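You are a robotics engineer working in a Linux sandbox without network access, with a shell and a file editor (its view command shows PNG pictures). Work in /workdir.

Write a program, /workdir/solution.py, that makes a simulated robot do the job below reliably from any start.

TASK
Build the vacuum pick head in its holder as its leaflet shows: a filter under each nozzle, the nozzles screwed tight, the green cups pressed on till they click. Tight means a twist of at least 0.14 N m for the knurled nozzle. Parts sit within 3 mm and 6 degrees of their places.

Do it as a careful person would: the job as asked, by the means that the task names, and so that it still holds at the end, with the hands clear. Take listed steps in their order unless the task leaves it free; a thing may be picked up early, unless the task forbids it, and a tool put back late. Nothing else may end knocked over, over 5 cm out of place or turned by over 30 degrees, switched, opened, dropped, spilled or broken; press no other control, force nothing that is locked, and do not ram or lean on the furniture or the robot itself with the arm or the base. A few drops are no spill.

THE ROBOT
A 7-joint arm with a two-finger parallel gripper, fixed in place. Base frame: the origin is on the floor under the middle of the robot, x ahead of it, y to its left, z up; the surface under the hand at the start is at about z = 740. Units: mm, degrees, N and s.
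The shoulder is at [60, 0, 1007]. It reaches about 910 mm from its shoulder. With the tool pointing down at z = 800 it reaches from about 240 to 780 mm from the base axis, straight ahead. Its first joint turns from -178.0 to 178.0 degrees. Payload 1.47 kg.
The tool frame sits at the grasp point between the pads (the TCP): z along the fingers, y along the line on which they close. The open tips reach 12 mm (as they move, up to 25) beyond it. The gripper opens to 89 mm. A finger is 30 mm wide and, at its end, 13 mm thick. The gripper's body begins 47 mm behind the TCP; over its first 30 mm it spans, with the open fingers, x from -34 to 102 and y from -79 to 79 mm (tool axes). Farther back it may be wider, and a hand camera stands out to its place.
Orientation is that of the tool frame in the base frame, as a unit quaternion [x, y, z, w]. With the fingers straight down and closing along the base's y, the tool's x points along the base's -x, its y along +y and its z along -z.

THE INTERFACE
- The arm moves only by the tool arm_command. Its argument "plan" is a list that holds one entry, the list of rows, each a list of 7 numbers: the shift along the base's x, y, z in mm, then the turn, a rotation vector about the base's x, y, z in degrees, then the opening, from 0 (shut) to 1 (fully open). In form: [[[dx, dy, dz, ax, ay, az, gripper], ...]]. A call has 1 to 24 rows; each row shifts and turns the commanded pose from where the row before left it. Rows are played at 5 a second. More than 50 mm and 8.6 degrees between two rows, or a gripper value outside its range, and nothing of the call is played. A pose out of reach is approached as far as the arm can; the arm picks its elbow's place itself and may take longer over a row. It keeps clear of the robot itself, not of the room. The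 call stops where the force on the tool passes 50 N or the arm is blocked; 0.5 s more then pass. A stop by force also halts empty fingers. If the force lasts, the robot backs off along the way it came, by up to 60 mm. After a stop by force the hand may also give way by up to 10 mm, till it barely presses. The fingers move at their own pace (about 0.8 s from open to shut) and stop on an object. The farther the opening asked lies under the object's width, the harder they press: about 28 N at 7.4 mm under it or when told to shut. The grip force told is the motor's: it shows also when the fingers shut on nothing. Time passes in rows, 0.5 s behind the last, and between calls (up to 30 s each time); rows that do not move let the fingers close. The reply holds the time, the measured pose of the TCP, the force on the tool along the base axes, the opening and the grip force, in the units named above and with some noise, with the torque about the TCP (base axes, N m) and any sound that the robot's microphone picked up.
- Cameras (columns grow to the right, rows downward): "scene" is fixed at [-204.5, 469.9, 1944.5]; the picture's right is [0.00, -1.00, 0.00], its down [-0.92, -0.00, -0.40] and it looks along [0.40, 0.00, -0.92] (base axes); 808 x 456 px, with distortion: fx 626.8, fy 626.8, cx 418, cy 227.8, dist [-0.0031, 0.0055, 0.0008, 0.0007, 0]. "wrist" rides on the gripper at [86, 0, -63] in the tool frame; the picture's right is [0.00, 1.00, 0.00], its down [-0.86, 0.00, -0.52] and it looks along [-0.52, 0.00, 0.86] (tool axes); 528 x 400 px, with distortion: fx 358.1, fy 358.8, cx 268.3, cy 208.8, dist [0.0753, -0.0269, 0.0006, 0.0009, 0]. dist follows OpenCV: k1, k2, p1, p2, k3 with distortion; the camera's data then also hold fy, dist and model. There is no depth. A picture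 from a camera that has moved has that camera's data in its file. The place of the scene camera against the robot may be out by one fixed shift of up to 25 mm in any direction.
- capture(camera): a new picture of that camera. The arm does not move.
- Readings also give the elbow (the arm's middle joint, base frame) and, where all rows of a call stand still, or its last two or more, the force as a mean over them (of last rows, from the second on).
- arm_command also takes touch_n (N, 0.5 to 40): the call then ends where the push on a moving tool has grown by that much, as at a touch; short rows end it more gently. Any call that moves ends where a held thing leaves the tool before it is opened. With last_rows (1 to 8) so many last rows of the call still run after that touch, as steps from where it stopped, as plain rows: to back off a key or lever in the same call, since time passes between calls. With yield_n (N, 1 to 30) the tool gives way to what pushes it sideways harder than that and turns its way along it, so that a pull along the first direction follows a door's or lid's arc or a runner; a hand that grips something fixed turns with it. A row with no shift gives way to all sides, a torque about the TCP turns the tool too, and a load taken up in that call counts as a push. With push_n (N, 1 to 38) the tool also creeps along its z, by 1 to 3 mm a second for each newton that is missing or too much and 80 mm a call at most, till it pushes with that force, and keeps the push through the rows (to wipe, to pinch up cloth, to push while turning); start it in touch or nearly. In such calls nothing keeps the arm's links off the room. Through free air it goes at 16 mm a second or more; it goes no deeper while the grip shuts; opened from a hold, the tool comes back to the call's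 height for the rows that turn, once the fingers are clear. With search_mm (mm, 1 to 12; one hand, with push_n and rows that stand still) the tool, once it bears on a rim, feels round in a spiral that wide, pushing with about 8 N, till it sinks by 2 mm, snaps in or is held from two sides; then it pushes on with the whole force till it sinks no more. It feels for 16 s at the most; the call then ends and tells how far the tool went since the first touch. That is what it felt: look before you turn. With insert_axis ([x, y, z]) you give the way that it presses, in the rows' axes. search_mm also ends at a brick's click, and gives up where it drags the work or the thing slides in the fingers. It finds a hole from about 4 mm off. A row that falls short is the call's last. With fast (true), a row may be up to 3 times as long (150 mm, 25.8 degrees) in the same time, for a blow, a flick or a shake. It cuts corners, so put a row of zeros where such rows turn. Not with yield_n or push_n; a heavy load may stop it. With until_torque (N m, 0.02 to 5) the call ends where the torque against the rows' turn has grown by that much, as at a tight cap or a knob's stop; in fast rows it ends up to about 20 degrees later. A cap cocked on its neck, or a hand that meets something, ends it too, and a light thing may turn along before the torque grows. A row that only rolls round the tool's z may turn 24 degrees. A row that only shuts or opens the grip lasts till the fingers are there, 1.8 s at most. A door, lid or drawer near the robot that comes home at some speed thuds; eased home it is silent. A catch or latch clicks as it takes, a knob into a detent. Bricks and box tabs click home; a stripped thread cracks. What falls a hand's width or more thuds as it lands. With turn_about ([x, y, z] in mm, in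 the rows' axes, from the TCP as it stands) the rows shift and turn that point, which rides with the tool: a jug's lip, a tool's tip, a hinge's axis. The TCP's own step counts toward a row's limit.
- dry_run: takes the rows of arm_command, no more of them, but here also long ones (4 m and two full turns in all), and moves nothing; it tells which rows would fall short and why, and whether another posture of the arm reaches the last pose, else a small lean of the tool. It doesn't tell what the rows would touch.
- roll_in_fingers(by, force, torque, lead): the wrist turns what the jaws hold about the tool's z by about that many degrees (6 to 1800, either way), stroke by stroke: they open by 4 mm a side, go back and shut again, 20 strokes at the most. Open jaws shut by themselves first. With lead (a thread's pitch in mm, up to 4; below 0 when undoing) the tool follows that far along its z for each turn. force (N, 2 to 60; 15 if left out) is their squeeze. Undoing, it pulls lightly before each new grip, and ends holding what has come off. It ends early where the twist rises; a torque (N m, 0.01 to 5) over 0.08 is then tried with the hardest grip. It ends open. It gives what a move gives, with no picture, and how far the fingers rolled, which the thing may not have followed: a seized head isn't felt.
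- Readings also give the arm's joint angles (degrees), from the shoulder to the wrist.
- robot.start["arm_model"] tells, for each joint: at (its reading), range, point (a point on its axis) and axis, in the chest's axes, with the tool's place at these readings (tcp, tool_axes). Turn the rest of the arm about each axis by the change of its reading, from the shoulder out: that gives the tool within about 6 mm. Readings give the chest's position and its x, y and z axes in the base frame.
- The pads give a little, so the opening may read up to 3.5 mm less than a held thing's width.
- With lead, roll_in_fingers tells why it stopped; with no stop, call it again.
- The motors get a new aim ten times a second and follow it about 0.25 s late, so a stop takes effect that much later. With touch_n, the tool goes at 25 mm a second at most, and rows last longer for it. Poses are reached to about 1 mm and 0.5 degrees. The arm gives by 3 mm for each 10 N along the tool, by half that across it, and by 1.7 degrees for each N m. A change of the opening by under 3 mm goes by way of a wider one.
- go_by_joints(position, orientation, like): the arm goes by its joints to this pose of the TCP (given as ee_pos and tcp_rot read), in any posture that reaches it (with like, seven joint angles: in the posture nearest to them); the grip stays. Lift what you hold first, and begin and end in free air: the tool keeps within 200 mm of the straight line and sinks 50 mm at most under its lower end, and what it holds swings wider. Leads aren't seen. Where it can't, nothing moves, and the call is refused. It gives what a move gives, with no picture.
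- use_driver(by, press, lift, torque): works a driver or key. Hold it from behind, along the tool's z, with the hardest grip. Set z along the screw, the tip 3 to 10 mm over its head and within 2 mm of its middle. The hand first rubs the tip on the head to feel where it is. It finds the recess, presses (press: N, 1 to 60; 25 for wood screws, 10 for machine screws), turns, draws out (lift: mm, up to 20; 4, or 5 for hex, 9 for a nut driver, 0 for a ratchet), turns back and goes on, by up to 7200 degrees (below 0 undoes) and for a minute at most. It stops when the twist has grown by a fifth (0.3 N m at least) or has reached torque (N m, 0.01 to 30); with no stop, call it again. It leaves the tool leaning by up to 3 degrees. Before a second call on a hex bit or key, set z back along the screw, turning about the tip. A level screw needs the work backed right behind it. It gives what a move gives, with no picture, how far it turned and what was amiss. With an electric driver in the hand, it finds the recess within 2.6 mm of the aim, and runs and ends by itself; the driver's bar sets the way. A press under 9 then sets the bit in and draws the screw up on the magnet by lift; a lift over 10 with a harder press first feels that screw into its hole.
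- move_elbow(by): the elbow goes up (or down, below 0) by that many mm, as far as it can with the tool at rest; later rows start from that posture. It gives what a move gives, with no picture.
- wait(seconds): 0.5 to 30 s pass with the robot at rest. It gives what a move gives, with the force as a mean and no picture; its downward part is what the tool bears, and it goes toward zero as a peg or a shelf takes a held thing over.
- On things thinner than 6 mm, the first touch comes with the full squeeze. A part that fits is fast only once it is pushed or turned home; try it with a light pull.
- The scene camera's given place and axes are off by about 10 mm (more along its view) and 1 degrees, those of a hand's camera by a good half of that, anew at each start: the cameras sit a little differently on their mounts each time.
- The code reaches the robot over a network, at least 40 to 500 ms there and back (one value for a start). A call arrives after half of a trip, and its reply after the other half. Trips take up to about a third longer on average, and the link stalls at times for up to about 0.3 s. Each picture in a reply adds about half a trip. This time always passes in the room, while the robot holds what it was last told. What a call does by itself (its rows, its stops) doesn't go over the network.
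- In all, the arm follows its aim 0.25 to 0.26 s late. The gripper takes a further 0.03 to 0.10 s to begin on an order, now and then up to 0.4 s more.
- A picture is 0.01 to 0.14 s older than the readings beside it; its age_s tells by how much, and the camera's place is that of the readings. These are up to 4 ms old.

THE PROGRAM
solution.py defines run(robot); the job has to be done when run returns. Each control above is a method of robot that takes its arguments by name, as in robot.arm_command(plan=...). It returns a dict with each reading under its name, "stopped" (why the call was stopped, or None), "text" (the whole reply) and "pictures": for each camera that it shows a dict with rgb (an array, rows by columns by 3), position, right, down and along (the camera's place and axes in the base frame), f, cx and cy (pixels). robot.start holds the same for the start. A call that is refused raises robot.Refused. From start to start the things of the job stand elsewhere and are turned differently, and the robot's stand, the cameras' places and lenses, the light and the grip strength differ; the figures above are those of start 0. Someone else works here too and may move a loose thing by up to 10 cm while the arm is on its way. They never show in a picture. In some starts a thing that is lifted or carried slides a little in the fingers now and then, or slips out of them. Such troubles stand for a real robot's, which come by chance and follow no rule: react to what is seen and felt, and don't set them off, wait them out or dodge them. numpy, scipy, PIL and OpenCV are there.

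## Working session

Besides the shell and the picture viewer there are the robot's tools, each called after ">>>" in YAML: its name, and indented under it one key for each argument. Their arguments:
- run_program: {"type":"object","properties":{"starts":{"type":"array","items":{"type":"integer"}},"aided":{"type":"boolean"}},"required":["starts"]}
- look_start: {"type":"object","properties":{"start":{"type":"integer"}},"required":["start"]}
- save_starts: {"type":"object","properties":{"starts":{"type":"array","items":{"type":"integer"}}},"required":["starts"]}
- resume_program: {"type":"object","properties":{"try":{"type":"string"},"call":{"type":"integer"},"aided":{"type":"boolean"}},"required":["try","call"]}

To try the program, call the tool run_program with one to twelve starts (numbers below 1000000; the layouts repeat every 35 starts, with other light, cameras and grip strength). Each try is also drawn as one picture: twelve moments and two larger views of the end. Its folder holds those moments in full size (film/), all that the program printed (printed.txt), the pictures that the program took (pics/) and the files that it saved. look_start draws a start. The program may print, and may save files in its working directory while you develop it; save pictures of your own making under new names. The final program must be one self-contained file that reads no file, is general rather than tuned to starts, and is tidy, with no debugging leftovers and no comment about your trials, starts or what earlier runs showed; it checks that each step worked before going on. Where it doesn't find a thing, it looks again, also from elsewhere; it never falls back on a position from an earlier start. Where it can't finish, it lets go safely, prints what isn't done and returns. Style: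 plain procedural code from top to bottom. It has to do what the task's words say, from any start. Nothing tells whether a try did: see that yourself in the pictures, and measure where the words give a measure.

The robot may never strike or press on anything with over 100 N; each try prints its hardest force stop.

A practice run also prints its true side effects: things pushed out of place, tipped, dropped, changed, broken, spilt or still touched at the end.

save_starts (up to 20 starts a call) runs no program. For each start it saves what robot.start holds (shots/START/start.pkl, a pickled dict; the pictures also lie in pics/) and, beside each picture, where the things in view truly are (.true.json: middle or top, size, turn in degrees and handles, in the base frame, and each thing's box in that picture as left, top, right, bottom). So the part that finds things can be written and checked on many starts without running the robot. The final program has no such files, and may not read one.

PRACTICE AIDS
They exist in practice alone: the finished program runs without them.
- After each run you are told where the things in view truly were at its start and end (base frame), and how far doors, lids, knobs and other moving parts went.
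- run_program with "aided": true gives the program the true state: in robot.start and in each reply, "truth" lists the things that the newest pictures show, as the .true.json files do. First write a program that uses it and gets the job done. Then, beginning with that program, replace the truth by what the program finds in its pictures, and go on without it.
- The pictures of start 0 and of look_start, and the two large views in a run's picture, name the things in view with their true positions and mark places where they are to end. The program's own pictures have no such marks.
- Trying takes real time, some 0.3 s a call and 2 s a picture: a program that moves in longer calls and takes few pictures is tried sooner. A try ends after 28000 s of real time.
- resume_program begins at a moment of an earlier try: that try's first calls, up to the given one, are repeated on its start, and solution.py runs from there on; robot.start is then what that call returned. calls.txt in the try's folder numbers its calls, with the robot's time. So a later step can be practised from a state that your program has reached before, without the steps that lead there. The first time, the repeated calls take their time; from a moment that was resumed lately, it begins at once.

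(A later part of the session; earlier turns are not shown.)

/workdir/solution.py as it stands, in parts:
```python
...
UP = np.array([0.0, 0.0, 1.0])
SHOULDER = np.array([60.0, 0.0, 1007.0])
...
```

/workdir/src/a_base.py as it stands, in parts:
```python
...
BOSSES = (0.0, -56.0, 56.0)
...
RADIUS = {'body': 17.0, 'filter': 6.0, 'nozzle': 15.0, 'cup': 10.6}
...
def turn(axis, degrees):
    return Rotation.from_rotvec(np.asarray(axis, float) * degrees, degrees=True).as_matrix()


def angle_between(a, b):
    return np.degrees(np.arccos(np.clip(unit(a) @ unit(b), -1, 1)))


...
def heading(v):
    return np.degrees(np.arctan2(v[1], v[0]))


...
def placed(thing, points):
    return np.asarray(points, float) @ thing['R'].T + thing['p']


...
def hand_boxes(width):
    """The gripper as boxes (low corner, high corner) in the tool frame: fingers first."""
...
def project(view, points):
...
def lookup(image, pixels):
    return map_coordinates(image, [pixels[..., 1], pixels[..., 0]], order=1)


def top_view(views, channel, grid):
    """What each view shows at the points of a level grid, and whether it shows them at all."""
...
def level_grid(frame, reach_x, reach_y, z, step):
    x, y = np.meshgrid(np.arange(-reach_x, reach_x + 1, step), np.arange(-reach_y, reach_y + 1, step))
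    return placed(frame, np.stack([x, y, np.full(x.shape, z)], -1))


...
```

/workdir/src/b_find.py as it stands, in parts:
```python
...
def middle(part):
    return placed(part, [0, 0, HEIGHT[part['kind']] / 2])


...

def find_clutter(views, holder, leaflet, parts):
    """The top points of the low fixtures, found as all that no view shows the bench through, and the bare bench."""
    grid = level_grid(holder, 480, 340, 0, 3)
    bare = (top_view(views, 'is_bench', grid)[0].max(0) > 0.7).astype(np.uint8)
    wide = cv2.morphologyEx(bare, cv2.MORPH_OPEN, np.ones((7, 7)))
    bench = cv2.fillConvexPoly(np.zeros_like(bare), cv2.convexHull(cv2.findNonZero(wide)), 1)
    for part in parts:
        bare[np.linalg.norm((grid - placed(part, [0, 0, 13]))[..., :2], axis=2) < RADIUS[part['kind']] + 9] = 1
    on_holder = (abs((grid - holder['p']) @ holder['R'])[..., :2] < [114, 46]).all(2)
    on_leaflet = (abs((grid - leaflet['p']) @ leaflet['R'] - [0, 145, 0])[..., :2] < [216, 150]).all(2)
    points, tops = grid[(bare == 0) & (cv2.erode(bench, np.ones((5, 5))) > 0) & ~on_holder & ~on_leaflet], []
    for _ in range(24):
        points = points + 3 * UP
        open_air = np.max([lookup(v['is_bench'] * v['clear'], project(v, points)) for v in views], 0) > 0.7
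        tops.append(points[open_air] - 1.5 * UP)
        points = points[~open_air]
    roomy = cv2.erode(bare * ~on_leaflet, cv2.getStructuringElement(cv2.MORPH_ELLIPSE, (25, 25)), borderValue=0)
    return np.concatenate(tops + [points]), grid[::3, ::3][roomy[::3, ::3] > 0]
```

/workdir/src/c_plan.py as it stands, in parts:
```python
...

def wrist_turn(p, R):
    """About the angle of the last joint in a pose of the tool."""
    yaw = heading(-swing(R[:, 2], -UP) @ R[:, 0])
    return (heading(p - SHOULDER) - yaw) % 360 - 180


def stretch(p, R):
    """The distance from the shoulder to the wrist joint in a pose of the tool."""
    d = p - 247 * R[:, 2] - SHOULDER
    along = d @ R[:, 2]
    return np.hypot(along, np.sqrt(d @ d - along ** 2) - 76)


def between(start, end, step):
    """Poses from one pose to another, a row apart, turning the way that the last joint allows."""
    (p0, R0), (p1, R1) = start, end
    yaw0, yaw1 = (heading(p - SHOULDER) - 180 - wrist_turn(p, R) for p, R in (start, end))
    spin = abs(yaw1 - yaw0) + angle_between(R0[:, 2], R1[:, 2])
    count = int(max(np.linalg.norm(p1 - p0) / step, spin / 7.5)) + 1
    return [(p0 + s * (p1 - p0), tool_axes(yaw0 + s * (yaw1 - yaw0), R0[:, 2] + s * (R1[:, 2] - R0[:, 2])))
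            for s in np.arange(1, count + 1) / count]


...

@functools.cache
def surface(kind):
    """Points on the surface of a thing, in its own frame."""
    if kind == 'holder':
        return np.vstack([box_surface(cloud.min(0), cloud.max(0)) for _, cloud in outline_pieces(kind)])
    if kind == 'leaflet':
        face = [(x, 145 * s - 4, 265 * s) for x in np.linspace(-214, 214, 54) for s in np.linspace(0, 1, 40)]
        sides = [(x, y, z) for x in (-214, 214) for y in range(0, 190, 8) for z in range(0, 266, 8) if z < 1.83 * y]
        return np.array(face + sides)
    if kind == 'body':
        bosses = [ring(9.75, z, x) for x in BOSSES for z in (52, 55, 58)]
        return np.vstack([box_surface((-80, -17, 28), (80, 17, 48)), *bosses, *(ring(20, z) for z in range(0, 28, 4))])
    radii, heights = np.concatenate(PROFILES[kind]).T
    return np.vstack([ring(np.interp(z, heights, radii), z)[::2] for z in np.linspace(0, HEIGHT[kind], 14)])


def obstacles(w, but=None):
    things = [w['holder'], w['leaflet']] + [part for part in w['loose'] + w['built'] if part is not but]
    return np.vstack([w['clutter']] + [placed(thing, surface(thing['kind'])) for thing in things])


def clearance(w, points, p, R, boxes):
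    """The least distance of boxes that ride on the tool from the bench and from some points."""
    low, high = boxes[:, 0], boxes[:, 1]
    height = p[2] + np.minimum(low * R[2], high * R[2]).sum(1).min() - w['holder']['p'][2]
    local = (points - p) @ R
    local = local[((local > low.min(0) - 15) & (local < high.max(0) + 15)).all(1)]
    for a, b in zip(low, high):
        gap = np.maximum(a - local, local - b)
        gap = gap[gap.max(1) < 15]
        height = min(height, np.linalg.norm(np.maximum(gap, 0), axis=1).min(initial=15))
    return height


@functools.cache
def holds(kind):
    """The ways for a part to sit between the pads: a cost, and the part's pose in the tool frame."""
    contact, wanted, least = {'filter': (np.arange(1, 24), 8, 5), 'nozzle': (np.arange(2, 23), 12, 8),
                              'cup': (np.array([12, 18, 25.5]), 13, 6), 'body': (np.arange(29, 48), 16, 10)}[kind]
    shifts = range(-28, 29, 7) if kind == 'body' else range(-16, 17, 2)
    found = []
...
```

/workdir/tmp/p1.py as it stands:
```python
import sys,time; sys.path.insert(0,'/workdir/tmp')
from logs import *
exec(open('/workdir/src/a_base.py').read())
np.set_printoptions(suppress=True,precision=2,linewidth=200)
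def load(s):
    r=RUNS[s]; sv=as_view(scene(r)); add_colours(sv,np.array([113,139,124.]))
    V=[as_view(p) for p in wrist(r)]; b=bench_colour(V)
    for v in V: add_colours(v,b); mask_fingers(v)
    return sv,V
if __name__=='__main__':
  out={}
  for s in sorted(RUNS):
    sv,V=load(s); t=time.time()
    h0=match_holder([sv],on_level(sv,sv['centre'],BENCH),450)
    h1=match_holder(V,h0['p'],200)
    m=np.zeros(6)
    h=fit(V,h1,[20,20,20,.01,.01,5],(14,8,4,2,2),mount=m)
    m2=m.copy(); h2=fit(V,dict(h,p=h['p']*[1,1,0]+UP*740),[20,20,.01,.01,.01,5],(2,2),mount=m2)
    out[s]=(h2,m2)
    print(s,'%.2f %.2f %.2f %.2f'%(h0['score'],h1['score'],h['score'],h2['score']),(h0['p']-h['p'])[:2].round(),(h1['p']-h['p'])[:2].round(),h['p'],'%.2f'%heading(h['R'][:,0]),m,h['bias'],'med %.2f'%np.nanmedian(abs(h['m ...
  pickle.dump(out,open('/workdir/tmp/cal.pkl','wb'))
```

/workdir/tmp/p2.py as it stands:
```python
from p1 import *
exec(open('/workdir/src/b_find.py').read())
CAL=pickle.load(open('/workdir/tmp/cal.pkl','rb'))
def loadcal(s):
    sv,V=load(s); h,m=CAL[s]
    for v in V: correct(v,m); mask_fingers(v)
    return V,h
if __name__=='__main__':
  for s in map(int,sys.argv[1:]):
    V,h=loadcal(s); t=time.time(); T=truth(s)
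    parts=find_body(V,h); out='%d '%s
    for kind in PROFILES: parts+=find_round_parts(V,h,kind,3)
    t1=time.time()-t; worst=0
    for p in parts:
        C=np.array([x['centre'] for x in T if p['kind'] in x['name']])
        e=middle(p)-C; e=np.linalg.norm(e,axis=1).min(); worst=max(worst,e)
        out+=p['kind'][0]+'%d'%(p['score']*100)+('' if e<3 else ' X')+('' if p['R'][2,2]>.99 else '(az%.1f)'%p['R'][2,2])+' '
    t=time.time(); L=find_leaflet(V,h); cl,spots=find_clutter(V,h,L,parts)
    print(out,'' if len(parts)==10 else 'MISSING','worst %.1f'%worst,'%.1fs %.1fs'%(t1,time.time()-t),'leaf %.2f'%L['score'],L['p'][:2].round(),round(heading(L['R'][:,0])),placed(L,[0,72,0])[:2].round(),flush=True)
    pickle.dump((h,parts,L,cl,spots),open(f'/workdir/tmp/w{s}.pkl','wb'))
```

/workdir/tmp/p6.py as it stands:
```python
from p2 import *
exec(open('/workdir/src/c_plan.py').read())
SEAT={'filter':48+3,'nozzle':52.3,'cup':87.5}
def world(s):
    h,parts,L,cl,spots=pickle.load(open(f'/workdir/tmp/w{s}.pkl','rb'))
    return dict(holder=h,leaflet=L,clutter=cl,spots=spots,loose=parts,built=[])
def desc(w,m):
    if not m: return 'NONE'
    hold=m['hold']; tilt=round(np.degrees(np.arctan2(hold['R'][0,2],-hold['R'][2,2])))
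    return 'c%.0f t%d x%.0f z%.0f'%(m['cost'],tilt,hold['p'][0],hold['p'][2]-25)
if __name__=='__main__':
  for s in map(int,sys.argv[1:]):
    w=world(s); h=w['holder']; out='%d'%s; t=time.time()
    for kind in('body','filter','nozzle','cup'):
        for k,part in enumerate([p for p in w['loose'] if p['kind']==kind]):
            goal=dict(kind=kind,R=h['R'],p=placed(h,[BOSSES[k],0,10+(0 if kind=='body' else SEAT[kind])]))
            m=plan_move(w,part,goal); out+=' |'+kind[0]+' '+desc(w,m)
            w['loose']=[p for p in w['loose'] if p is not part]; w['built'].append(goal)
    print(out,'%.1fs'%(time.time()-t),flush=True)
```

View /workdir/runs/006_start10/film.png

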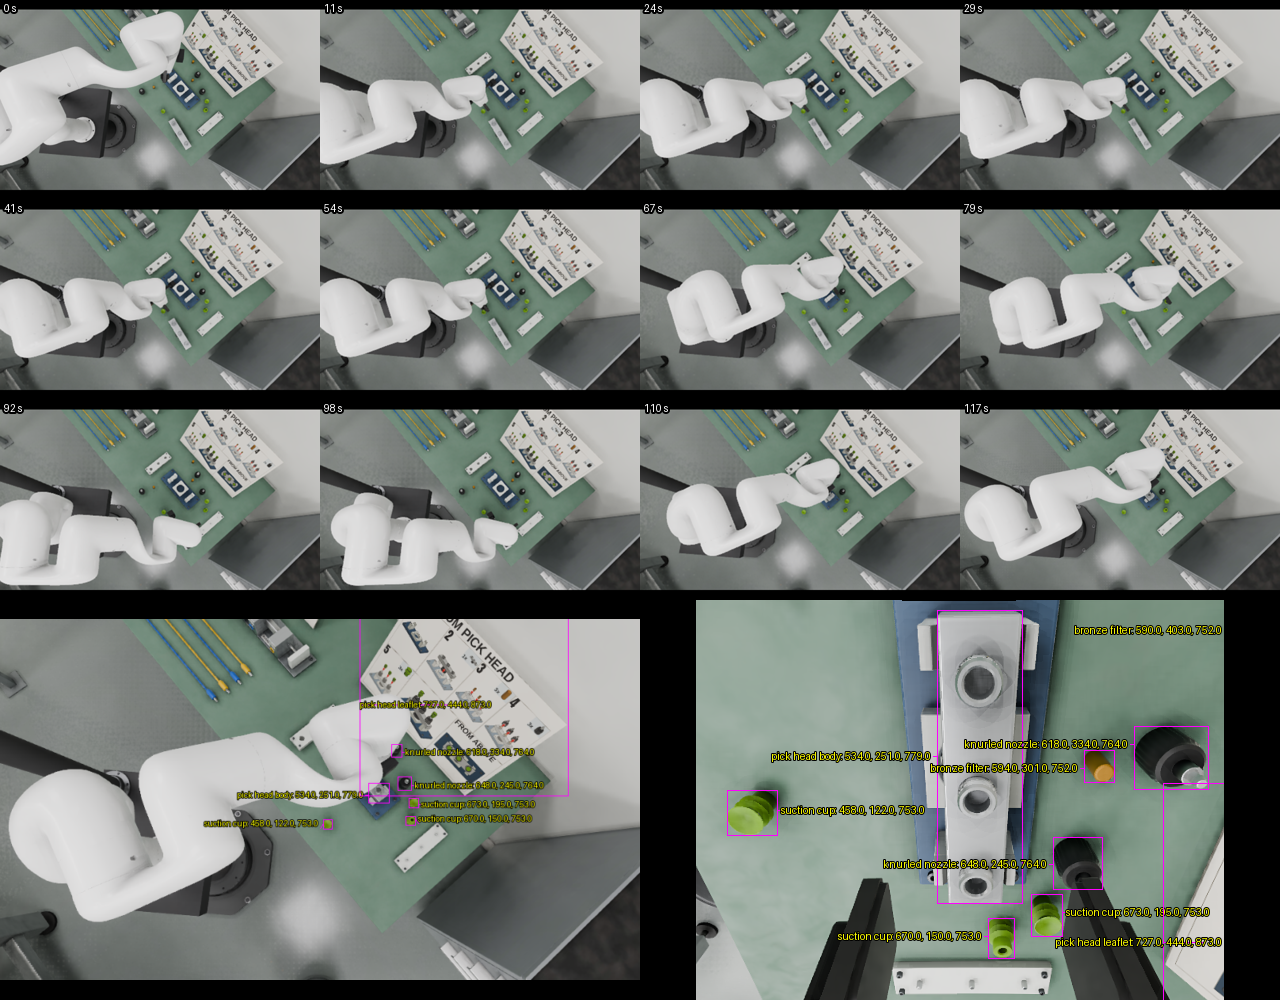

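```bash
cd /workdir; cat > tmp/q1.py <<'E'
import pickle,numpy as np
from scipy.spatial.transform import Rotation
np.set_printoptions(suppress=True,precision=2,linewidth=200)
A=[];J=[]
for s in range(35):
    d=pickle.load(open(f'shots/{s}/start.pkl','rb')); p=d['pictures']['wrist']; R=Rotation.from_quat(d['tcp_rot']).as_matrix()
    A.append([*((np.array(p['position'])-d['ee_pos'])@R),*(np.array(p['along'])@R*100),*(np.array(p['right'])@R*100),p['f']]); J.append([*d['joint angles'],*d['ee_pos']])
A=np.array(A);print(A.min(0),A.max(0),sep='\n');J=np.array(J);print(J.min(0),J.max(0),sep='\n'); print(d['arm_model'])
E
python3 tmp/q1.py
python3 - <<'E'
import re
s=open('/workdir/src/c_plan.py').read()
a=s.index('def wrist_turn'); b=s.index('def between')
s=s[:a]+'''def wrist_turn(p, R):
    """About the angle of the last joint in one or many poses of the tool."""
    yaw = np.arctan2(-R[..., 1, 0] - R[..., 0, 1], R[..., 1, 1] - R[..., 0, 0])
    return np.degrees(np.arctan2(p[..., 1], p[..., 0] - SHOULDER[0]) - yaw) % 360 - 180


def stretch(p, R):
    """The distance from the shoulder to the wrist joint in one or many poses of the tool."""
    d = p - 247 * R[..., 2] - SHOULDER
    along = (d * R[..., 2]).sum(-1)
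    return np.hypot(along, np.sqrt((d * d).sum(-1) - along ** 2) - 76)


'''+s[b:]
a=s.index('@functools.cache\ndef holds')
s=s[:a]+'''@functools.cache
def holds(kind):
    """The ways for a part to sit between the pads: a cost, and the part's pose in the tool frame."""
    contact, wanted, least = {'filter': (np.arange(1, 24), 8, 5), 'nozzle': (np.arange(2, 23), 12, 8),
                              'cup': (np.array([12, 18, 25.5]), 13, 6), 'body': (np.arange(29, 48), 16, 10)}[kind]
    shifts = range(-28, 29, 7) if kind == 'body' else range(-15, 16, 3)
    found = []
    for tilt in (0, -10, 10, -20, 20) if kind == 'body' else range(-170, 171, 10):
        R = turn([0, 1, 0], 180 - tilt)
        for x, z in itertools.product(shifts, range(9, 36, 2)):
            p = np.array([x, 0, z]) - R[:, 2] * contact.mean()
            line = p + np.outer(contact, R[:, 2])
            on_pad = ((abs(line[:, 0]) < 14) | (kind == 'body')) & (line[:, 2] < 23.5)
            if on_pad.any() and np.ptp(contact[on_pad]) >= least:
                cost = 0.5 * abs(wanted - np.ptp(contact[on_pad])) + 0.3 * abs(line[on_pad, 0].mean())
                found.append((cost + 0.2 * min(abs(tilt), 50) + 0.02 * abs(z - 17), dict(kind=kind, p=p, R=R)))
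    return sorted(found, key=lambda entry: entry[0])


def alike(part):
    """All the poses that a part's symmetry makes the same as its own, as arrays of places and axes."""
    spins = np.array([turn(UP, a) for a in range(0, 360, 180 if part['kind'] == 'body' else 10)])
    ends = [(part['p'], part['R'])]
    if part['kind'] == 'filter':
        ends.append((placed(part, HEIGHT['filter'] * UP), part['R'] @ turn([1, 0, 0], 180)))
    return np.repeat([p for p, _ in ends], len(spins), 0), np.concatenate([R @ spins for _, R in ends])


def tool_for(p, R, hold):
    """The pose of the tool that has a part with this hold in one or many poses."""
    axes = R @ hold['R'].T
    return p - axes @ hold['p'], axes


def in_hand(p, R, hold):
    """The part as it stands with this hold in a pose of the tool."""
    return dict(hold, p=p + R @ hold['p'], R=R @ hold['R'])


def reachable(w, poses, hold):
    """The poses of the tool in reach and above the bench for a hold, each with a cost, the cheapest first."""
    p, R = tool_for(*poses, hold)
    reach = np.max([stretch(p, R), stretch(p - HOVER * R[..., 2], R), stretch(p + 50 * UP, R)], 0)
    tips = p[:, 2] + 25 * R[:, 2, 2] - 15 * abs(R[:, 2, 0]) - w['holder']['p'][2]
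    costs = abs(wrist_turn(p, R)) / 100 + np.maximum(reach - 625, 0) / 3
    good = (R[:, 2, 2] < -0.48) & (tips > 1.5) & (reach < 644) & (abs(wrist_turn(p, R)) < 155)
    return [(costs[k], p[k], R[k]) for k in np.argsort(costs) if good[k]]


def roomiest(w, points, options, kind, limit):
    """Of some poses of the tool, the cheapest under a limit once its nearness to other things is counted."""
    boxes = hand_boxes(2 * RADIUS[kind] + GAP)
    boxes[:, 0, 2] -= HOVER
    best = (limit, None)
    for cost, p, R in options:
        if cost < best[0]:
            room = clearance(w, points, p, R, boxes)
            cost += 40 / max(room, 0.1) - 40 / 15
            if room > 1.5 and cost < best[0]:
                best = (cost, (p, R))
    return best


def plan_move(w, part, goal, limit=60):
    """A hold with which a part can be both picked up and put down at the goal, and its poses at both ends."""
    points = obstacles(w, part)
    near = [points[np.linalg.norm((points - end['p'])[:, :2], axis=1) < 60 + 2.5 * (points - end['p'])[:, 2].clip(0)]
            for end in (part, goal)]
    starts, ends = alike(part), alike(goal)
    best = None
    for cost, hold in holds(part['kind']):
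        if cost > limit:
            break
        picks, puts = reachable(w, starts, hold), reachable(w, ends, hold)
        pick_cost, pick = roomiest(w, near[0], picks if puts else [], part['kind'], limit - cost)
        put_cost, put = roomiest(w, near[1], puts if pick else [], part['kind'], limit - cost - pick_cost)
        if put:
            best = dict(cost=cost + pick_cost + put_cost, hold=hold, start=in_hand(*pick, hold), end=in_hand(*put, hold))
            limit = best['cost'] - 1
    return best
'''
open('/workdir/src/c_plan.py','w').write(s)
E
cd tmp; python3 p6.py 0 9 10 11 27 5 15 23
```

```text
[ 85.3   -0.8  -63.3  -51.87  -0.21  85.49  -0.22 100.    -0.23 358.1 ]
[ 87.1    0.8  -62.7  -51.51   0.28  85.72   0.15 100.     0.17 358.1 ]
[ -79.4  -42.1  -59.8   89.9  -35.6   69.3 -156.3 -103.  -392.9 1002.9]
[ 107.9    8.7    8.8  137.2    3.8   86.1  153.   456.   518.8 1103.1]
{'at': [43.95, 2.15, 1.55, 97.8, -0.06, 80.05, -134.49], 'range': [[-175.0, 175.0], [-116.0, 118.0], [-175.0, 175.0], [-3.0, 181.0], [-175.0, 175.0], [-95.0, 178.0], [-175.0, 175.0]], 'point': [[60.0, 0.0, 0.0], [60.0, 0.0, 0.0], [67.9, 7.6, 292.8], [104.7, 45.1, 290.8], [350.5, 295.2, 308.0], [350.5, 295.2, 308.0], [403.8, 349.4, 211.0]], 'axis': [[0.0, 0.0, 1.0], [-0.6941, 0.7199, 0.0], [0.027, 0.0261, 0.9993], [-0.7133, 0.7009, 0.001], [0.6902, 0.7027, -0.1728], [-0.7134, 0.7008, -0.0001], [0.0, 0.0, -1.0]], 'slides': [False, False, False, False, False, False, False], 'tcp': [403.8, 349.4, 61.2], 'tool_axes': [[-1.0, 0.0, 0.0], [0.0, 1.0, 0.0], [0.0, 0.0, -1.0]]}
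0 |b c2 t0 x-0 z30 |f c7 t10 x-2 z14 |f c4 t0 x-0 z14 |f c4 t0 x-0 z14 |n c4 t0 x-0 z8 |n c3 t0 x-0 z8 |n c4 t0 x-0 z8 |c c3 t0 x-0 z8 |c c3 t0 x-0 z8 |c c7 t-10 x3 z10 19.8s
9 |b c2 t0 x-0 z30 |f c8 t10 x-2 z14 |f c16 t30 x-9 z12 |f c4 t0 x-0 z14 |n c3 t0 x-0 z8 |n c4 t0 x-0 z8 |n c4 t0 x-0 z8 |c c6 t10 x-3 z10 |c c3 t0 x-0 z8 |c c3 t0 x-0 z8 8.0s
10 |b c12 t0 x-0 z30 |f c6 t0 x-0 z14 |f c4 t0 x-0 z14 |f c4 t0 x-0 z14 |n c3 t0 x-0 z8 |n c4 t0 x-0 z8 |n c3 t0 x-0 z8 |c c3 t0 x-0 z8 |c NONE |c c3 t0 x-0 z8 7.4s
11 |b c2 t0 x-0 z30 |f c4 t0 x-0 z14 |f c8 t10 x-2 z14 |f c4 t0 x-0 z14 |n c4 t0 x-0 z8 |n c4 t0 x-0 z8 |n c13 t30 x-9 z10 |c c7 t10 x-3 z10 |c c3 t0 x-0 z8 |c c10 t-10 x-6 z10 33.9s
27 |b c17 t-10 x14 z33 |f c4 t0 x-0 z14 |f c4 t0 x-0 z14 |f c4 t0 x-0 z14 |n c3 t0 x-0 z8 |n c4 t0 x-0 z8 |n c3 t0 x-0 z8 |c c3 t0 x-0 z8 |c NONE |c c3 t0 x-0 z8 5.0s
5 |b c2 t0 x-0 z30 |f c4 t0 x-0 z14 |f c4 t0 x-0 z14 |f c4 t0 x-0 z14 |n c6 t10 x-2 z12 |n c7 t0 x-0 z8 |n c5 t0 x-0 z8 |c c3 t0 x-0 z8 |c c3 t0 x-0 z8 |c c3 t0 x-0 z8 3.5s
15 |b c2 t0 x-0 z30 |f c4 t0 x-0 z14 |f c4 t0 x-0 z14 |f c4 t0 x-0 z14 |n c10 t20 x-7 z9 |n c3 t0 x-0 z8 |n c3 t0 x-0 z8 |c c6 t-10 x3 z10 |c c3 t0 x-0 z8 |c c3 t0 x-0 z8 4.2s
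23 |b c1 t0 x-0 z30 |f c4 t0 x-0 z14 |f c4 t0 x-0 z14 |f c5 t0 x-0 z14 |n c3 t0 x-0 z8 |n c10 t10 x-2 z12 |n c4 t0 x-0 z8 |c c5 t10 x-3 z10 |c c3 t0 x-0 z8 |c c3 t0 x-0 z8 5.3s
```

```bash
cd /workdir/tmp; python3 -m cProfile -s tottime p6.py 11 | head -24; python3 - <<'E'
from p6 import *
w=world(11); print(len(w['clutter']),len(obstacles(w)),len(surface('holder')),len(surface('leaflet')),len(surface('body')),[len(holds(k)) for k in HEIGHT]); 
import os; print(os.environ.get('OMP_NUM_THREADS'),os.cpu_count())
E
```

```text
11 |b c2 t0 x-0 z30 |f c4 t0 x-0 z14 |f c8 t10 x-2 z14 |f c4 t0 x-0 z14 |n c4 t0 x-0 z8 |n c4 t0 x-0 z8 |n c13 t30 x-9 z10 |c c7 t10 x-3 z10 |c c3 t0 x-0 z8 |c c10 t-10 x-6 z10 36.0s
         3347377 function calls (3332152 primitive calls) in 36.717 seconds

   Ordered by: internal time

   ncalls  tottime  percall  cumtime  percall filename:lineno(function)
   540380   19.319    0.000   19.319    0.000 {method 'reduce' of 'numpy.ufunc' objects}
    13512   12.893    0.001   33.729    0.002 <string>:60(clearance)
   121628    0.960    0.000    2.227    0.000 _linalg.py:2623(norm)
        4    0.441    0.110    1.186    0.297 <string>:73(holds)
     3266    0.253    0.000    0.823    0.000 <string>:112(reachable)
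     9798    0.177    0.000    0.261    0.000 <string>:16(stretch)
   135128    0.158    0.000   16.057    0.000 {method 'max' of 'numpy.ndarray' objects}
   148640    0.145    0.000    0.687    0.000 {method 'min' of 'numpy.ndarray' objects}
    25896    0.104    0.000    0.292    0.000 _methods.py:117(_mean)
     3266    0.104    0.000   33.947    0.010 <string>:122(roomiest)
     6532    0.102    0.000    0.102    0.000 <string>:10(wrist_turn)
     3266    0.091    0.000    0.091    0.000 <string>:101(tool_for)
    16800    0.086    0.000    0.111    0.000 numeric.py:910(outer)
   121628    0.075    0.000    0.075    0.000 {method 'conj' of 'numpy.ndarray' objects}
   182605    0.075    0.000    0.075    0.000 {built-in method builtins.isinstance}
    25896    0.074    0.000    0.081    0.000 _methods.py:75(_count_reduce_items)
   135128    0.073    0.000   15.899    0.000 _methods.py:41(_amax)
   148640    0.069    0.000    0.542    0.000 _methods.py:45(_amin)
3845 14383 3848 3142 1532 [315, 3460, 2892, 2429]
None 2
```

```bash
cd /workdir; python3 - <<'E'
s=open('/workdir/src/c_plan.py').read()
a=s.index('def clearance'); b=s.index('@functools.cache\ndef holds')
s=s[:a]+'''def clearance(w, points, p, R, boxes):
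    """The least distance, up to 15 mm, of boxes that ride on the tool from the bench and from some points."""
    low, high = boxes[:, 0], boxes[:, 1]
    room = min(15, p[2] + np.minimum(low * R[2], high * R[2]).sum(1).min() - w['holder']['p'][2])
    local = R.T @ points.T - (p @ R)[:, None]
    for a, b in boxes:
        if room > 1:
            near = local[:, (local[2] > a[2] - room) & (local[2] < b[2] + room) & (abs(local[1]) < max(-a[1], b[1]) + room)]
            gap = np.maximum(np.maximum(a[:, None] - near, near - b[:, None]), 0)
            room = np.sqrt((gap * gap).sum(0).min(initial=room ** 2))
    return room


'''+s[b:]
open('/workdir/src/c_plan.py','w').write(s)
E
cd tmp; python3 p6.py 0 11 27; python3 - <<'E'
from p6 import *
w=world(27); h=w['holder']
for p in w['loose']: print(p['kind'],p['p'],p['R'][:,2],(p['p']-h['p'])@h['R'])
print(h['p'],heading(h['R'][:,0]))
E
```

```text
0 |b c2 t0 x-0 z30 |f c7 t10 x-2 z14 |f c4 t0 x-0 z14 |f c4 t0 x-0 z14 |n c4 t0 x-0 z8 |n c3 t0 x-0 z8 |n c4 t0 x-0 z8 |c c3 t0 x-0 z8 |c c3 t0 x-0 z8 |c c7 t-10 x3 z10 6.8s
11 |b c2 t0 x-0 z30 |f c4 t0 x-0 z14 |f c8 t10 x-2 z14 |f c4 t0 x-0 z14 |n c4 t0 x-0 z8 |n c4 t0 x-0 z8 |n c13 t30 x-9 z10 |c c7 t10 x-3 z10 |c c3 t0 x-0 z8 |c c10 t-10 x-6 z10 8.9s
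27 |b c17 t-10 x14 z33 |f c4 t0 x-0 z14 |f c4 t0 x-0 z14 |f c4 t0 x-0 z14 |n c3 t0 x-0 z8 |n c4 t0 x-0 z8 |n c3 t0 x-0 z8 |c c3 t0 x-0 z8 |c NONE |c c3 t0 x-0 z8 3.7s
body [289.14 355.41 739.68] [-0.02 -0.03  1.  ] [ 53.82 -98.85  -0.34]
filter [350.34 554.85 739.81] [0. 0. 1.] [-44.04  85.4   -0.17]
filter [123.85 648.73 740.2 ] [0. 0. 1.] [-270.52   -8.51    0.24]
filter [214.66 309.37 739.97] [0. 0. 1.] [  33.75 -184.08   -0.06]
nozzle [145.51 440.77 740.18] [-0. -0.  1.] [-108.08 -140.15    0.18]
nozzle [517.5  420.74 739.76] [0. 0. 1.] [168.97 108.89  -0.25]
nozzle [435.17 189.98 740.28] [-0. -0.  1.] [ 274.06 -112.44    0.22]
cup [188.   478.74 740.53] [0. 0. 1.] [-104.92  -83.25    0.54]
cup [450.79 344.5  750.9 ] [-0.95  0.32 -0.03] [175.77   7.81  10.88]
cup [385.68 220.84 741.  ] [0. 0. 1.] [ 217.25 -125.65    0.95]
[321.05 463.34 740.  ] -45.033623193861935
```

```bash
cd /workdir/tmp; cat > q2.py <<'E'
from p6 import *
ims=[]
for s in (0,1,5,7,9,11,19,24,32,33,15,23):
    w=world(s); h=w['holder']; im=np.full((340,480,3),255,np.uint8)
    def px(P):
        q=(P-h['p'])@h['R']; return np.clip(np.stack([q[:,0]/2+240,170-q[:,1]/2],1).astype(int),0,[479,339]),q[:,2]
    P=obstacles(w); P=P[np.argsort(P[:,2])]; q,z=px(P)
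    col=cv2.applyColorMap(np.clip(z*3.4,0,255).astype(np.uint8)[:,None],cv2.COLORMAP_JET)[:,0]
    for a,c in zip(q,col): cv2.circle(im,tuple(a),1,c.tolist(),-1)
    for a in px(w['spots'])[0]: im[a[1],a[0]]=(0,150,0)
    for p in w['loose']: cv2.circle(im,tuple(px(middle(p)[None])[0][0]),10,(255,0,255),1)
    cv2.putText(im,str(s),(3,14),0,0.5,(0,0,0),1); cv2.rectangle(im,(0,0),(479,339),(0,0,0)); ims.append(im)
cv2.imwrite('a.png',np.vstack([np.hstack(ims[k:k+3]) for k in range(0,12,3)]))
E
python3 q2.py
```

```text
(no output)
```

View /workdir/tmp/a.png

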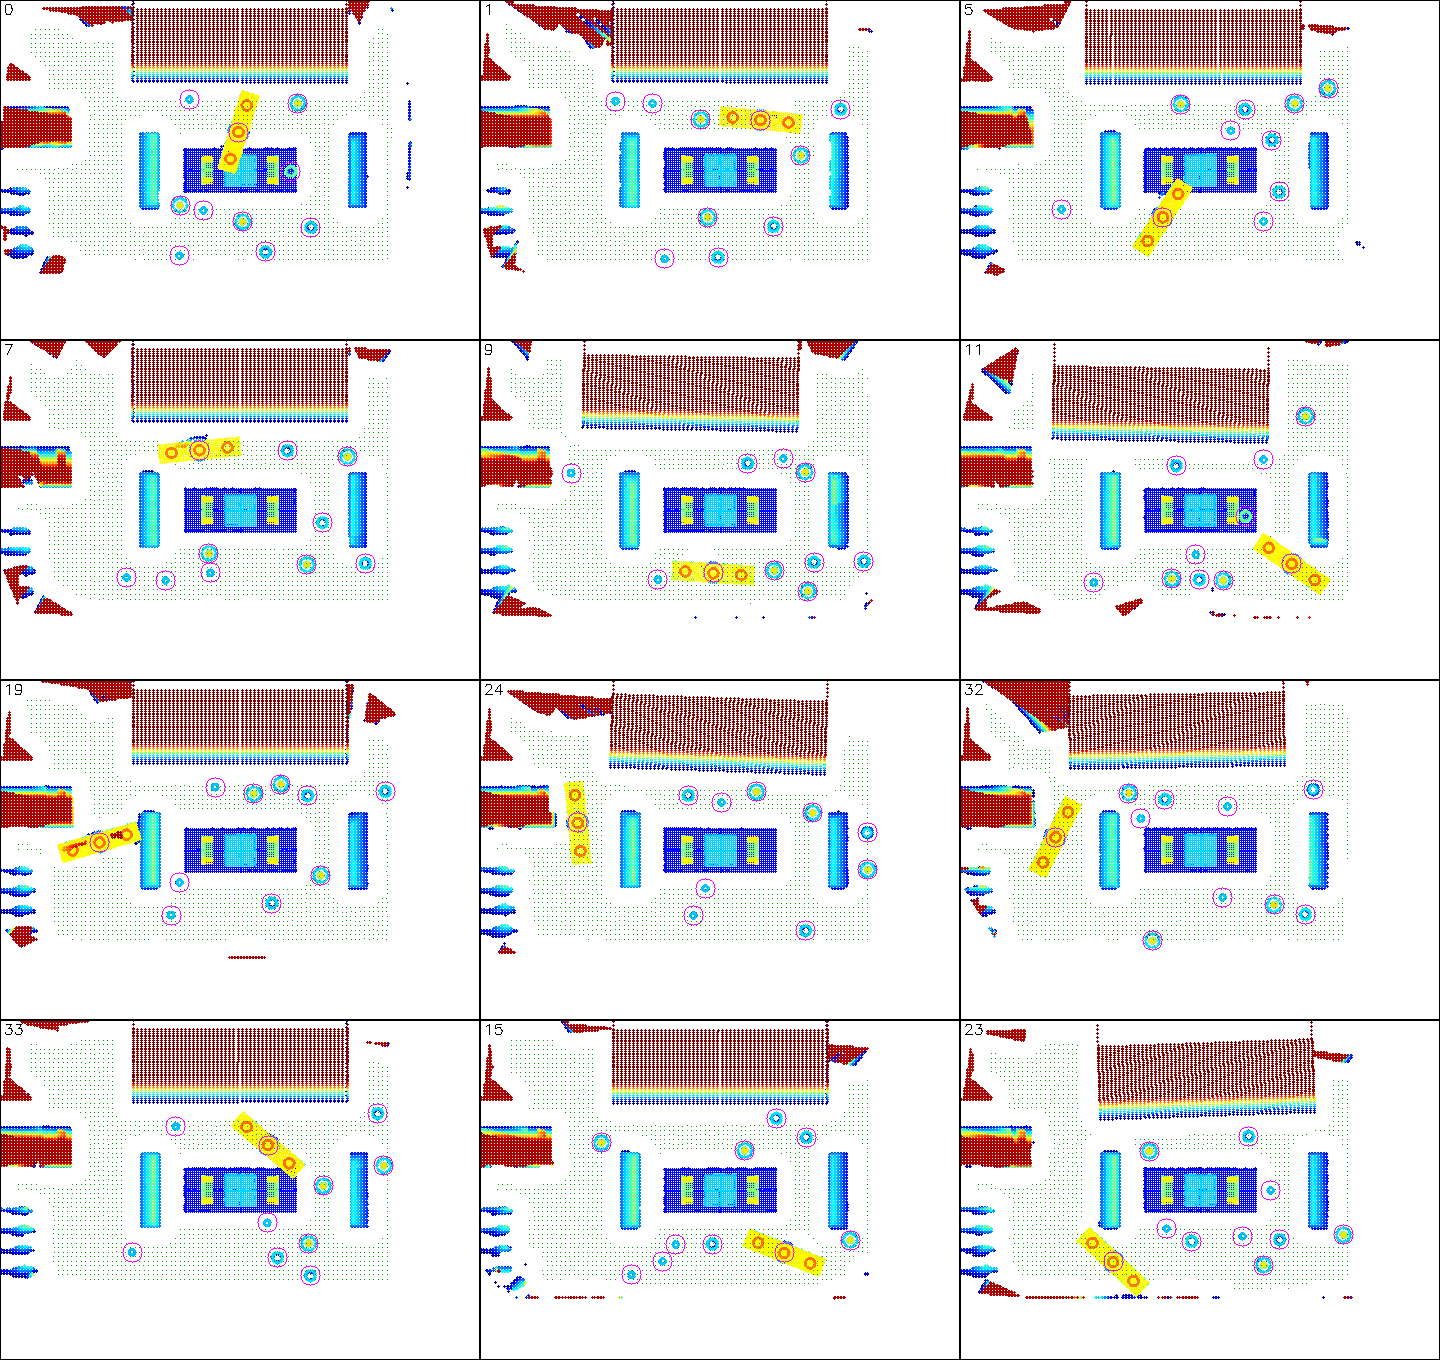

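```bash
cd /workdir; python3 - <<'E'
s=open('/workdir/src/b_find.py').read()
a=s.index('def find_clutter')
s=s[:a]+'''def find_clutter(views, holder, leaflet, parts):
    """The top points of the low fixtures, which no view shows the bench through, and spots of bare bench."""
    grid = level_grid(holder, 480, 340, 0, 3)
    bare = (top_view(views, 'is_bench', grid)[0].max(0) > 0.7).astype(np.uint8)
    wide = cv2.morphologyEx(bare, cv2.MORPH_OPEN, np.ones((7, 7)))
    bench = cv2.fillConvexPoly(np.zeros_like(bare), cv2.convexHull(cv2.findNonZero(wide)), 1)
    for part in parts:
        cells = ((placed(part, surface(part['kind'])) - grid[0, 0]) @ holder['R'][:, :2] / 3).round().astype(np.int32)
        bare |= cv2.dilate(cv2.fillConvexPoly(np.zeros_like(bare), cv2.convexHull(cells), 1), np.ones((7, 7)))
    on_holder = (abs((grid - holder['p']) @ holder['R'])[..., :2] < [114, 46]).all(2)
    on_leaflet = (abs((grid - leaflet['p']) @ leaflet['R'] - [0, 145, 0])[..., :2] < [216, 150]).all(2)
    points, tops = grid[(bare == 0) & (cv2.erode(bench, np.ones((5, 5))) > 0) & ~on_holder & ~on_leaflet], []
    for _ in range(24):
        points = points + 3 * UP
        open_air = np.max([lookup(v['is_bench'] * v['clear'], project(v, points)) for v in views], 0) > 0.7
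        tops.append(points[open_air] - 1.5 * UP)
        points = points[~open_air]
    roomy = cv2.erode(bare * ~on_leaflet * ~on_holder, cv2.getStructuringElement(cv2.MORPH_ELLIPSE, (31, 31)), borderValue=0)
    return np.concatenate(tops + [points]), grid[::3, ::3][roomy[::3, ::3] > 0]
'''
open('/workdir/src/b_find.py','w').write(s)
s=open('/workdir/src/c_plan.py').read()
s=s.replace("""    things = [w['holder'], w['leaflet']] + [part for part in w['loose'] + w['built'] if part is not but]
""","""    things = [thing for thing in w['fixtures'] + w['loose'] + w['built'] if thing is not but]
""")
s+='''

def free_spots(w, part):
    """A few spots of bare bench in easy reach, well apart from all things and from each other."""
    spots, chosen = w['spots'], []
    room = cKDTree(obstacles(w, part)[:, :2]).query(spots[:, :2])[0].clip(0, 80)
    worth = room - 0.3 * (abs(np.linalg.norm((spots - SHOULDER)[:, :2], axis=1) - 470) - 60).clip(0)
    worth -= 0.05 * np.linalg.norm(spots - part['p'], axis=1) + 1000 * (room < (90 if part['kind'] == 'body' else 30))
    while len(chosen) < 3 and worth.max(initial=-1000) > -100:
        chosen.append(spots[worth.argmax()])
        worth[np.linalg.norm(spots - chosen[-1], axis=1) < 90] = -1000
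    return chosen


def next_move(w, part, goal):
    """The move to the goal or, for a part that lies badly, to a free spot where it stands or lies better."""
    kind, direct = part['kind'], plan_move(w, part, goal)
    if direct and direct['cost'] < 25:
        return direct
    stands = [dict(kind=kind, p=spot, R=goal['R']) for spot in free_spots(w, part)]
    for stand in stands:
        move = plan_move(w, part, stand, min(direct['cost'] - 10 if direct else 35, 35))
        if move:
            return dict(move, staged=True)
    best = direct
    for stand, yaw in itertools.product(stands[:2] * (kind != 'body'), range(0, 360, 30)):
        R = turn(UP, yaw) @ turn([0, 1, 0], 90)
        lying = dict(kind=kind, p=stand['p'] + RADIUS[kind] * UP - 13 * R[:, 2], R=R)
        limit = best['cost'] - 2 if best else 100
        first = plan_move(w, part, lying, min(limit - 20, 60))
        second = first and plan_move(dict(w, loose=without(w['loose'], part)), lying, stand, min(limit - first['cost'], 35))
        if second:
            best = dict(first, cost=first['cost'] + second['cost'], staged=True)
    return best
'''
s=s.replace('''def obstacles(w, but=None):
    things = [thing for thing in w['fixtures'] + w['loose'] + w['built'] if thing is not but]
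''','''def without(things, one):
    return [thing for thing in things if thing is not one]


def obstacles(w, but=None):
    things = without(w['fixtures'] + w['loose'] + w['built'], but)
''')
s=s.replace("best = dict(cost=cost + pick_cost + put_cost, hold=hold, start=in_hand(*pick, hold), end=in_hand(*put, hold))","best = dict(cost=cost + pick_cost + put_cost, hold=hold, staged=False,\n                        start=in_hand(*pick, hold), end=in_hand(*put, hold))")
open('/workdir/src/c_plan.py','w').write(s)
s=open('/workdir/src/a_base.py').read()
s=s.replace("from scipy.spatial.transform","from scipy.spatial import cKDTree\nfrom scipy.spatial.transform")
open('/workdir/src/a_base.py','w').write(s)
E
cd tmp; sed -i 's#^exec(open(./workdir/src/b_find.py.).read())#&; exec(open("/workdir/src/c_plan.py").read())#' p2.py; (python3 p2.py 0 1 2 3 4 5 6 7 8 9 10 11 12 13 14 15 > o1.txt & python3 p2.py 16 17 18 19 20 21 22 23 24 26 27 31 32 33 47 > o2.txt; wait); grep -c MISS o1.txt o2.txt
cat > p6.py <<'E'
from p2 import *
SEAT={'filter':48,'nozzle':52.3,'cup':87.5}
def world(s):
    h,parts,L,cl,spots=pickle.load(open(f'/workdir/tmp/w{s}.pkl','rb'))
    return dict(holder=h,fixtures=[h,L],clutter=cl,spots=spots,loose=parts,built=[])
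def desc(w,m):
    if not m: return 'NONE'
    hold=m['hold']; tilt=round(np.degrees(np.arctan2(hold['R'][0,2],-hold['R'][2,2])))
    leans=[angle_between(tool_for(m[e]['p'],m[e]['R'],hold)[1][:,2],-UP) for e in('start','end')]
    return 'c%.0f'%m['cost']+(' t%d x%.0f z%.0f l%.0f/%.0f'%(tilt,hold['p'][0],hold['p'][2]-25,*leans) if tilt or m['cost']>10 else '')+(' STAGE' if m['staged'] else '')
if __name__=='__main__':
  for s in map(int,sys.argv[1:]):
    w=world(s); h=w['holder']; out='%d'%s; t=time.time()
    for kind in('body','filter','nozzle','cup'):
        for k,part in enumerate(sorted([p for p in w['loose'] if p['kind']==kind],key=lambda p:-p['R'][2,2])):
            goal=dict(kind=kind,R=h['R'],p=placed(h,[BOSSES[k],0,10+(0 if kind=='body' else SEAT[kind])]))
            for _ in range(4):
                m=next_move(w,part,goal); out+=' |'+kind[0]+' '+desc(w,m)
                w['loose']=without(w['loose'],part)
                if not m or not m['staged']: break
                part=m['end']; w['loose'].append(part)
            w['built'].append(goal)
    print(out,'%.1fs'%(time.time()-t),flush=True)
E
export OMP_NUM_THREADS=1 OPENBLAS_NUM_THREADS=1; (python3 p6.py 10 24 27 1 2 3 4 6 7 8 12 13 14 > o1.txt & python3 p6.py 31 32 16 17 18 19 20 21 22 26 33 > o2.txt; wait); cat o1.txt o2.txt
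```

```text
o1.txt:0
o2.txt:0
10 |b c3 |f c7 |f c6 |f c6 |n c3 |n c4 |n c3 |c c5 |c c3 |c NONE 45.0s
24 |b c7 t10 x-7 z27 l10/10 |f c6 |f c6 |f c7 |n c4 |n c4 |n c4 |c c3 |c c3 |c NONE 49.6s
27 |b c2 |f c6 |f c6 |f c6 |n c3 |n c3 |n c4 |c c3 |c c3 |c c41 t-90 x18 z-2 l2/0 STAGE |c c19 t-30 x0 z14 l60/30 68.0s
1 |b c2 |f c6 |f c6 |f c6 |n c3 |n c3 |n c3 |c c3 |c c7 t10 x-3 z10 l10/10 |c c3 4.5s
2 |b c2 |f c6 |f c6 |f c6 |n c4 |n c3 |n c4 |c c3 |c c5 |c c3 6.0s
3 |b c2 |f c6 |f c9 t10 x-2 z16 l10/10 |f c6 |n c3 |n c4 |n c3 |c c4 |c c3 |c c3 5.1s
4 |b c2 |f c10 t0 x-0 z16 l0/0 |f c6 |f c6 |n c3 |n c4 |n c3 |c c3 |c c4 |c c4 8.6s
6 |b c2 |f c6 |f c6 |f c6 |n c3 |n c4 |n c3 |c c3 |c c3 |c c3 3.6s
7 |b c2 |f c6 |f c6 |f c6 |n c3 |n c3 |n c3 |c c3 |c c4 |c c3 4.4s
8 |b c2 |f c14 t20 x-7 z15 l20/20 |f c6 |f c6 |n c3 |n c3 |n c3 |c c5 t10 x-3 z10 l10/10 |c c3 |c c3 4.8s
12 |b c2 |f c9 |f c6 |f c6 |n c3 |n c4 |n c3 |c c5 t-10 x3 z10 l10/10 |c c5 t10 x-3 z10 l10/10 |c c3 8.8s
13 |b c1 |f c6 |f c10 t-10 x2 z16 l10/10 |f c7 |n c3 |n c3 |n c3 |c c3 |c c3 |c c3 9.0s
14 |b c2 |f c6 |f c6 |f c6 |n c3 |n c4 |n c4 |c c3 |c c5 t10 x-3 z10 l10/10 |c c3 5.9s
31 |b c1 |f c6 |f c6 |f c6 |n c3 |n c3 |n c7 t10 x-2 z10 l10/10 |c c9 t20 x-6 z9 l20/20 |c c5 t10 x-3 z10 l10/10 |c NONE 47.9s
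32 |b c2 |f c6 |f c6 |f c7 |n c3 |n c4 |n c3 |c c3 |c c3 |c NONE 44.4s
16 |b c2 |f c6 |f c6 |f c6 |n c4 |n c3 |n c4 |c c3 |c c5 t10 x-3 z10 l10/10 |c c11 t30 x-12 z14 l30/30 4.9s
17 |b c2 |f c6 |f c6 |f c6 |n c3 |n c4 |n c3 |c c3 |c c3 |c c4 5.8s
18 |b c1 |f c8 |f c6 |f c6 |n c3 |n c3 |n c4 |c c9 t20 x-6 z9 l20/20 |c c3 |c c4 5.8s
19 |b c2 |f c6 |f c8 |f c6 |n c4 |n c4 |n c3 |c c5 t10 x-3 z10 l10/10 |c c4 |c c4 7.9s
20 |b c2 |f c6 |f c6 |f c6 |n c3 |n c4 |n c3 |c c3 |c c5 t10 x-3 z10 l10/10 |c c3 5.0s
21 |b c1 |f c6 |f c12 t20 x-7 z15 l20/20 |f c9 t10 x-2 z16 l10/10 |n c3 |n c3 |n c3 |c c3 |c c3 |c c3 6.7s
22 |b c2 |f c6 |f c6 |f c6 |n c4 |n c4 |n c3 |c c3 |c c3 |c c3 5.0s
26 |b c11 t0 x-21 z30 l0/0 |f c6 |f c6 |f c6 |n c3 |n c3 |n c4 |c c6 |c c5 |c c16 t-10 x0 z16 l10/10 16.9s
33 |b c4 |f c7 |f c12 t20 x-7 z15 l20/20 |f c6 |n c3 |n c3 |n c4 |c c3 |c c9 t20 x-6 z9 l20/20 |c c3 7.6s
```

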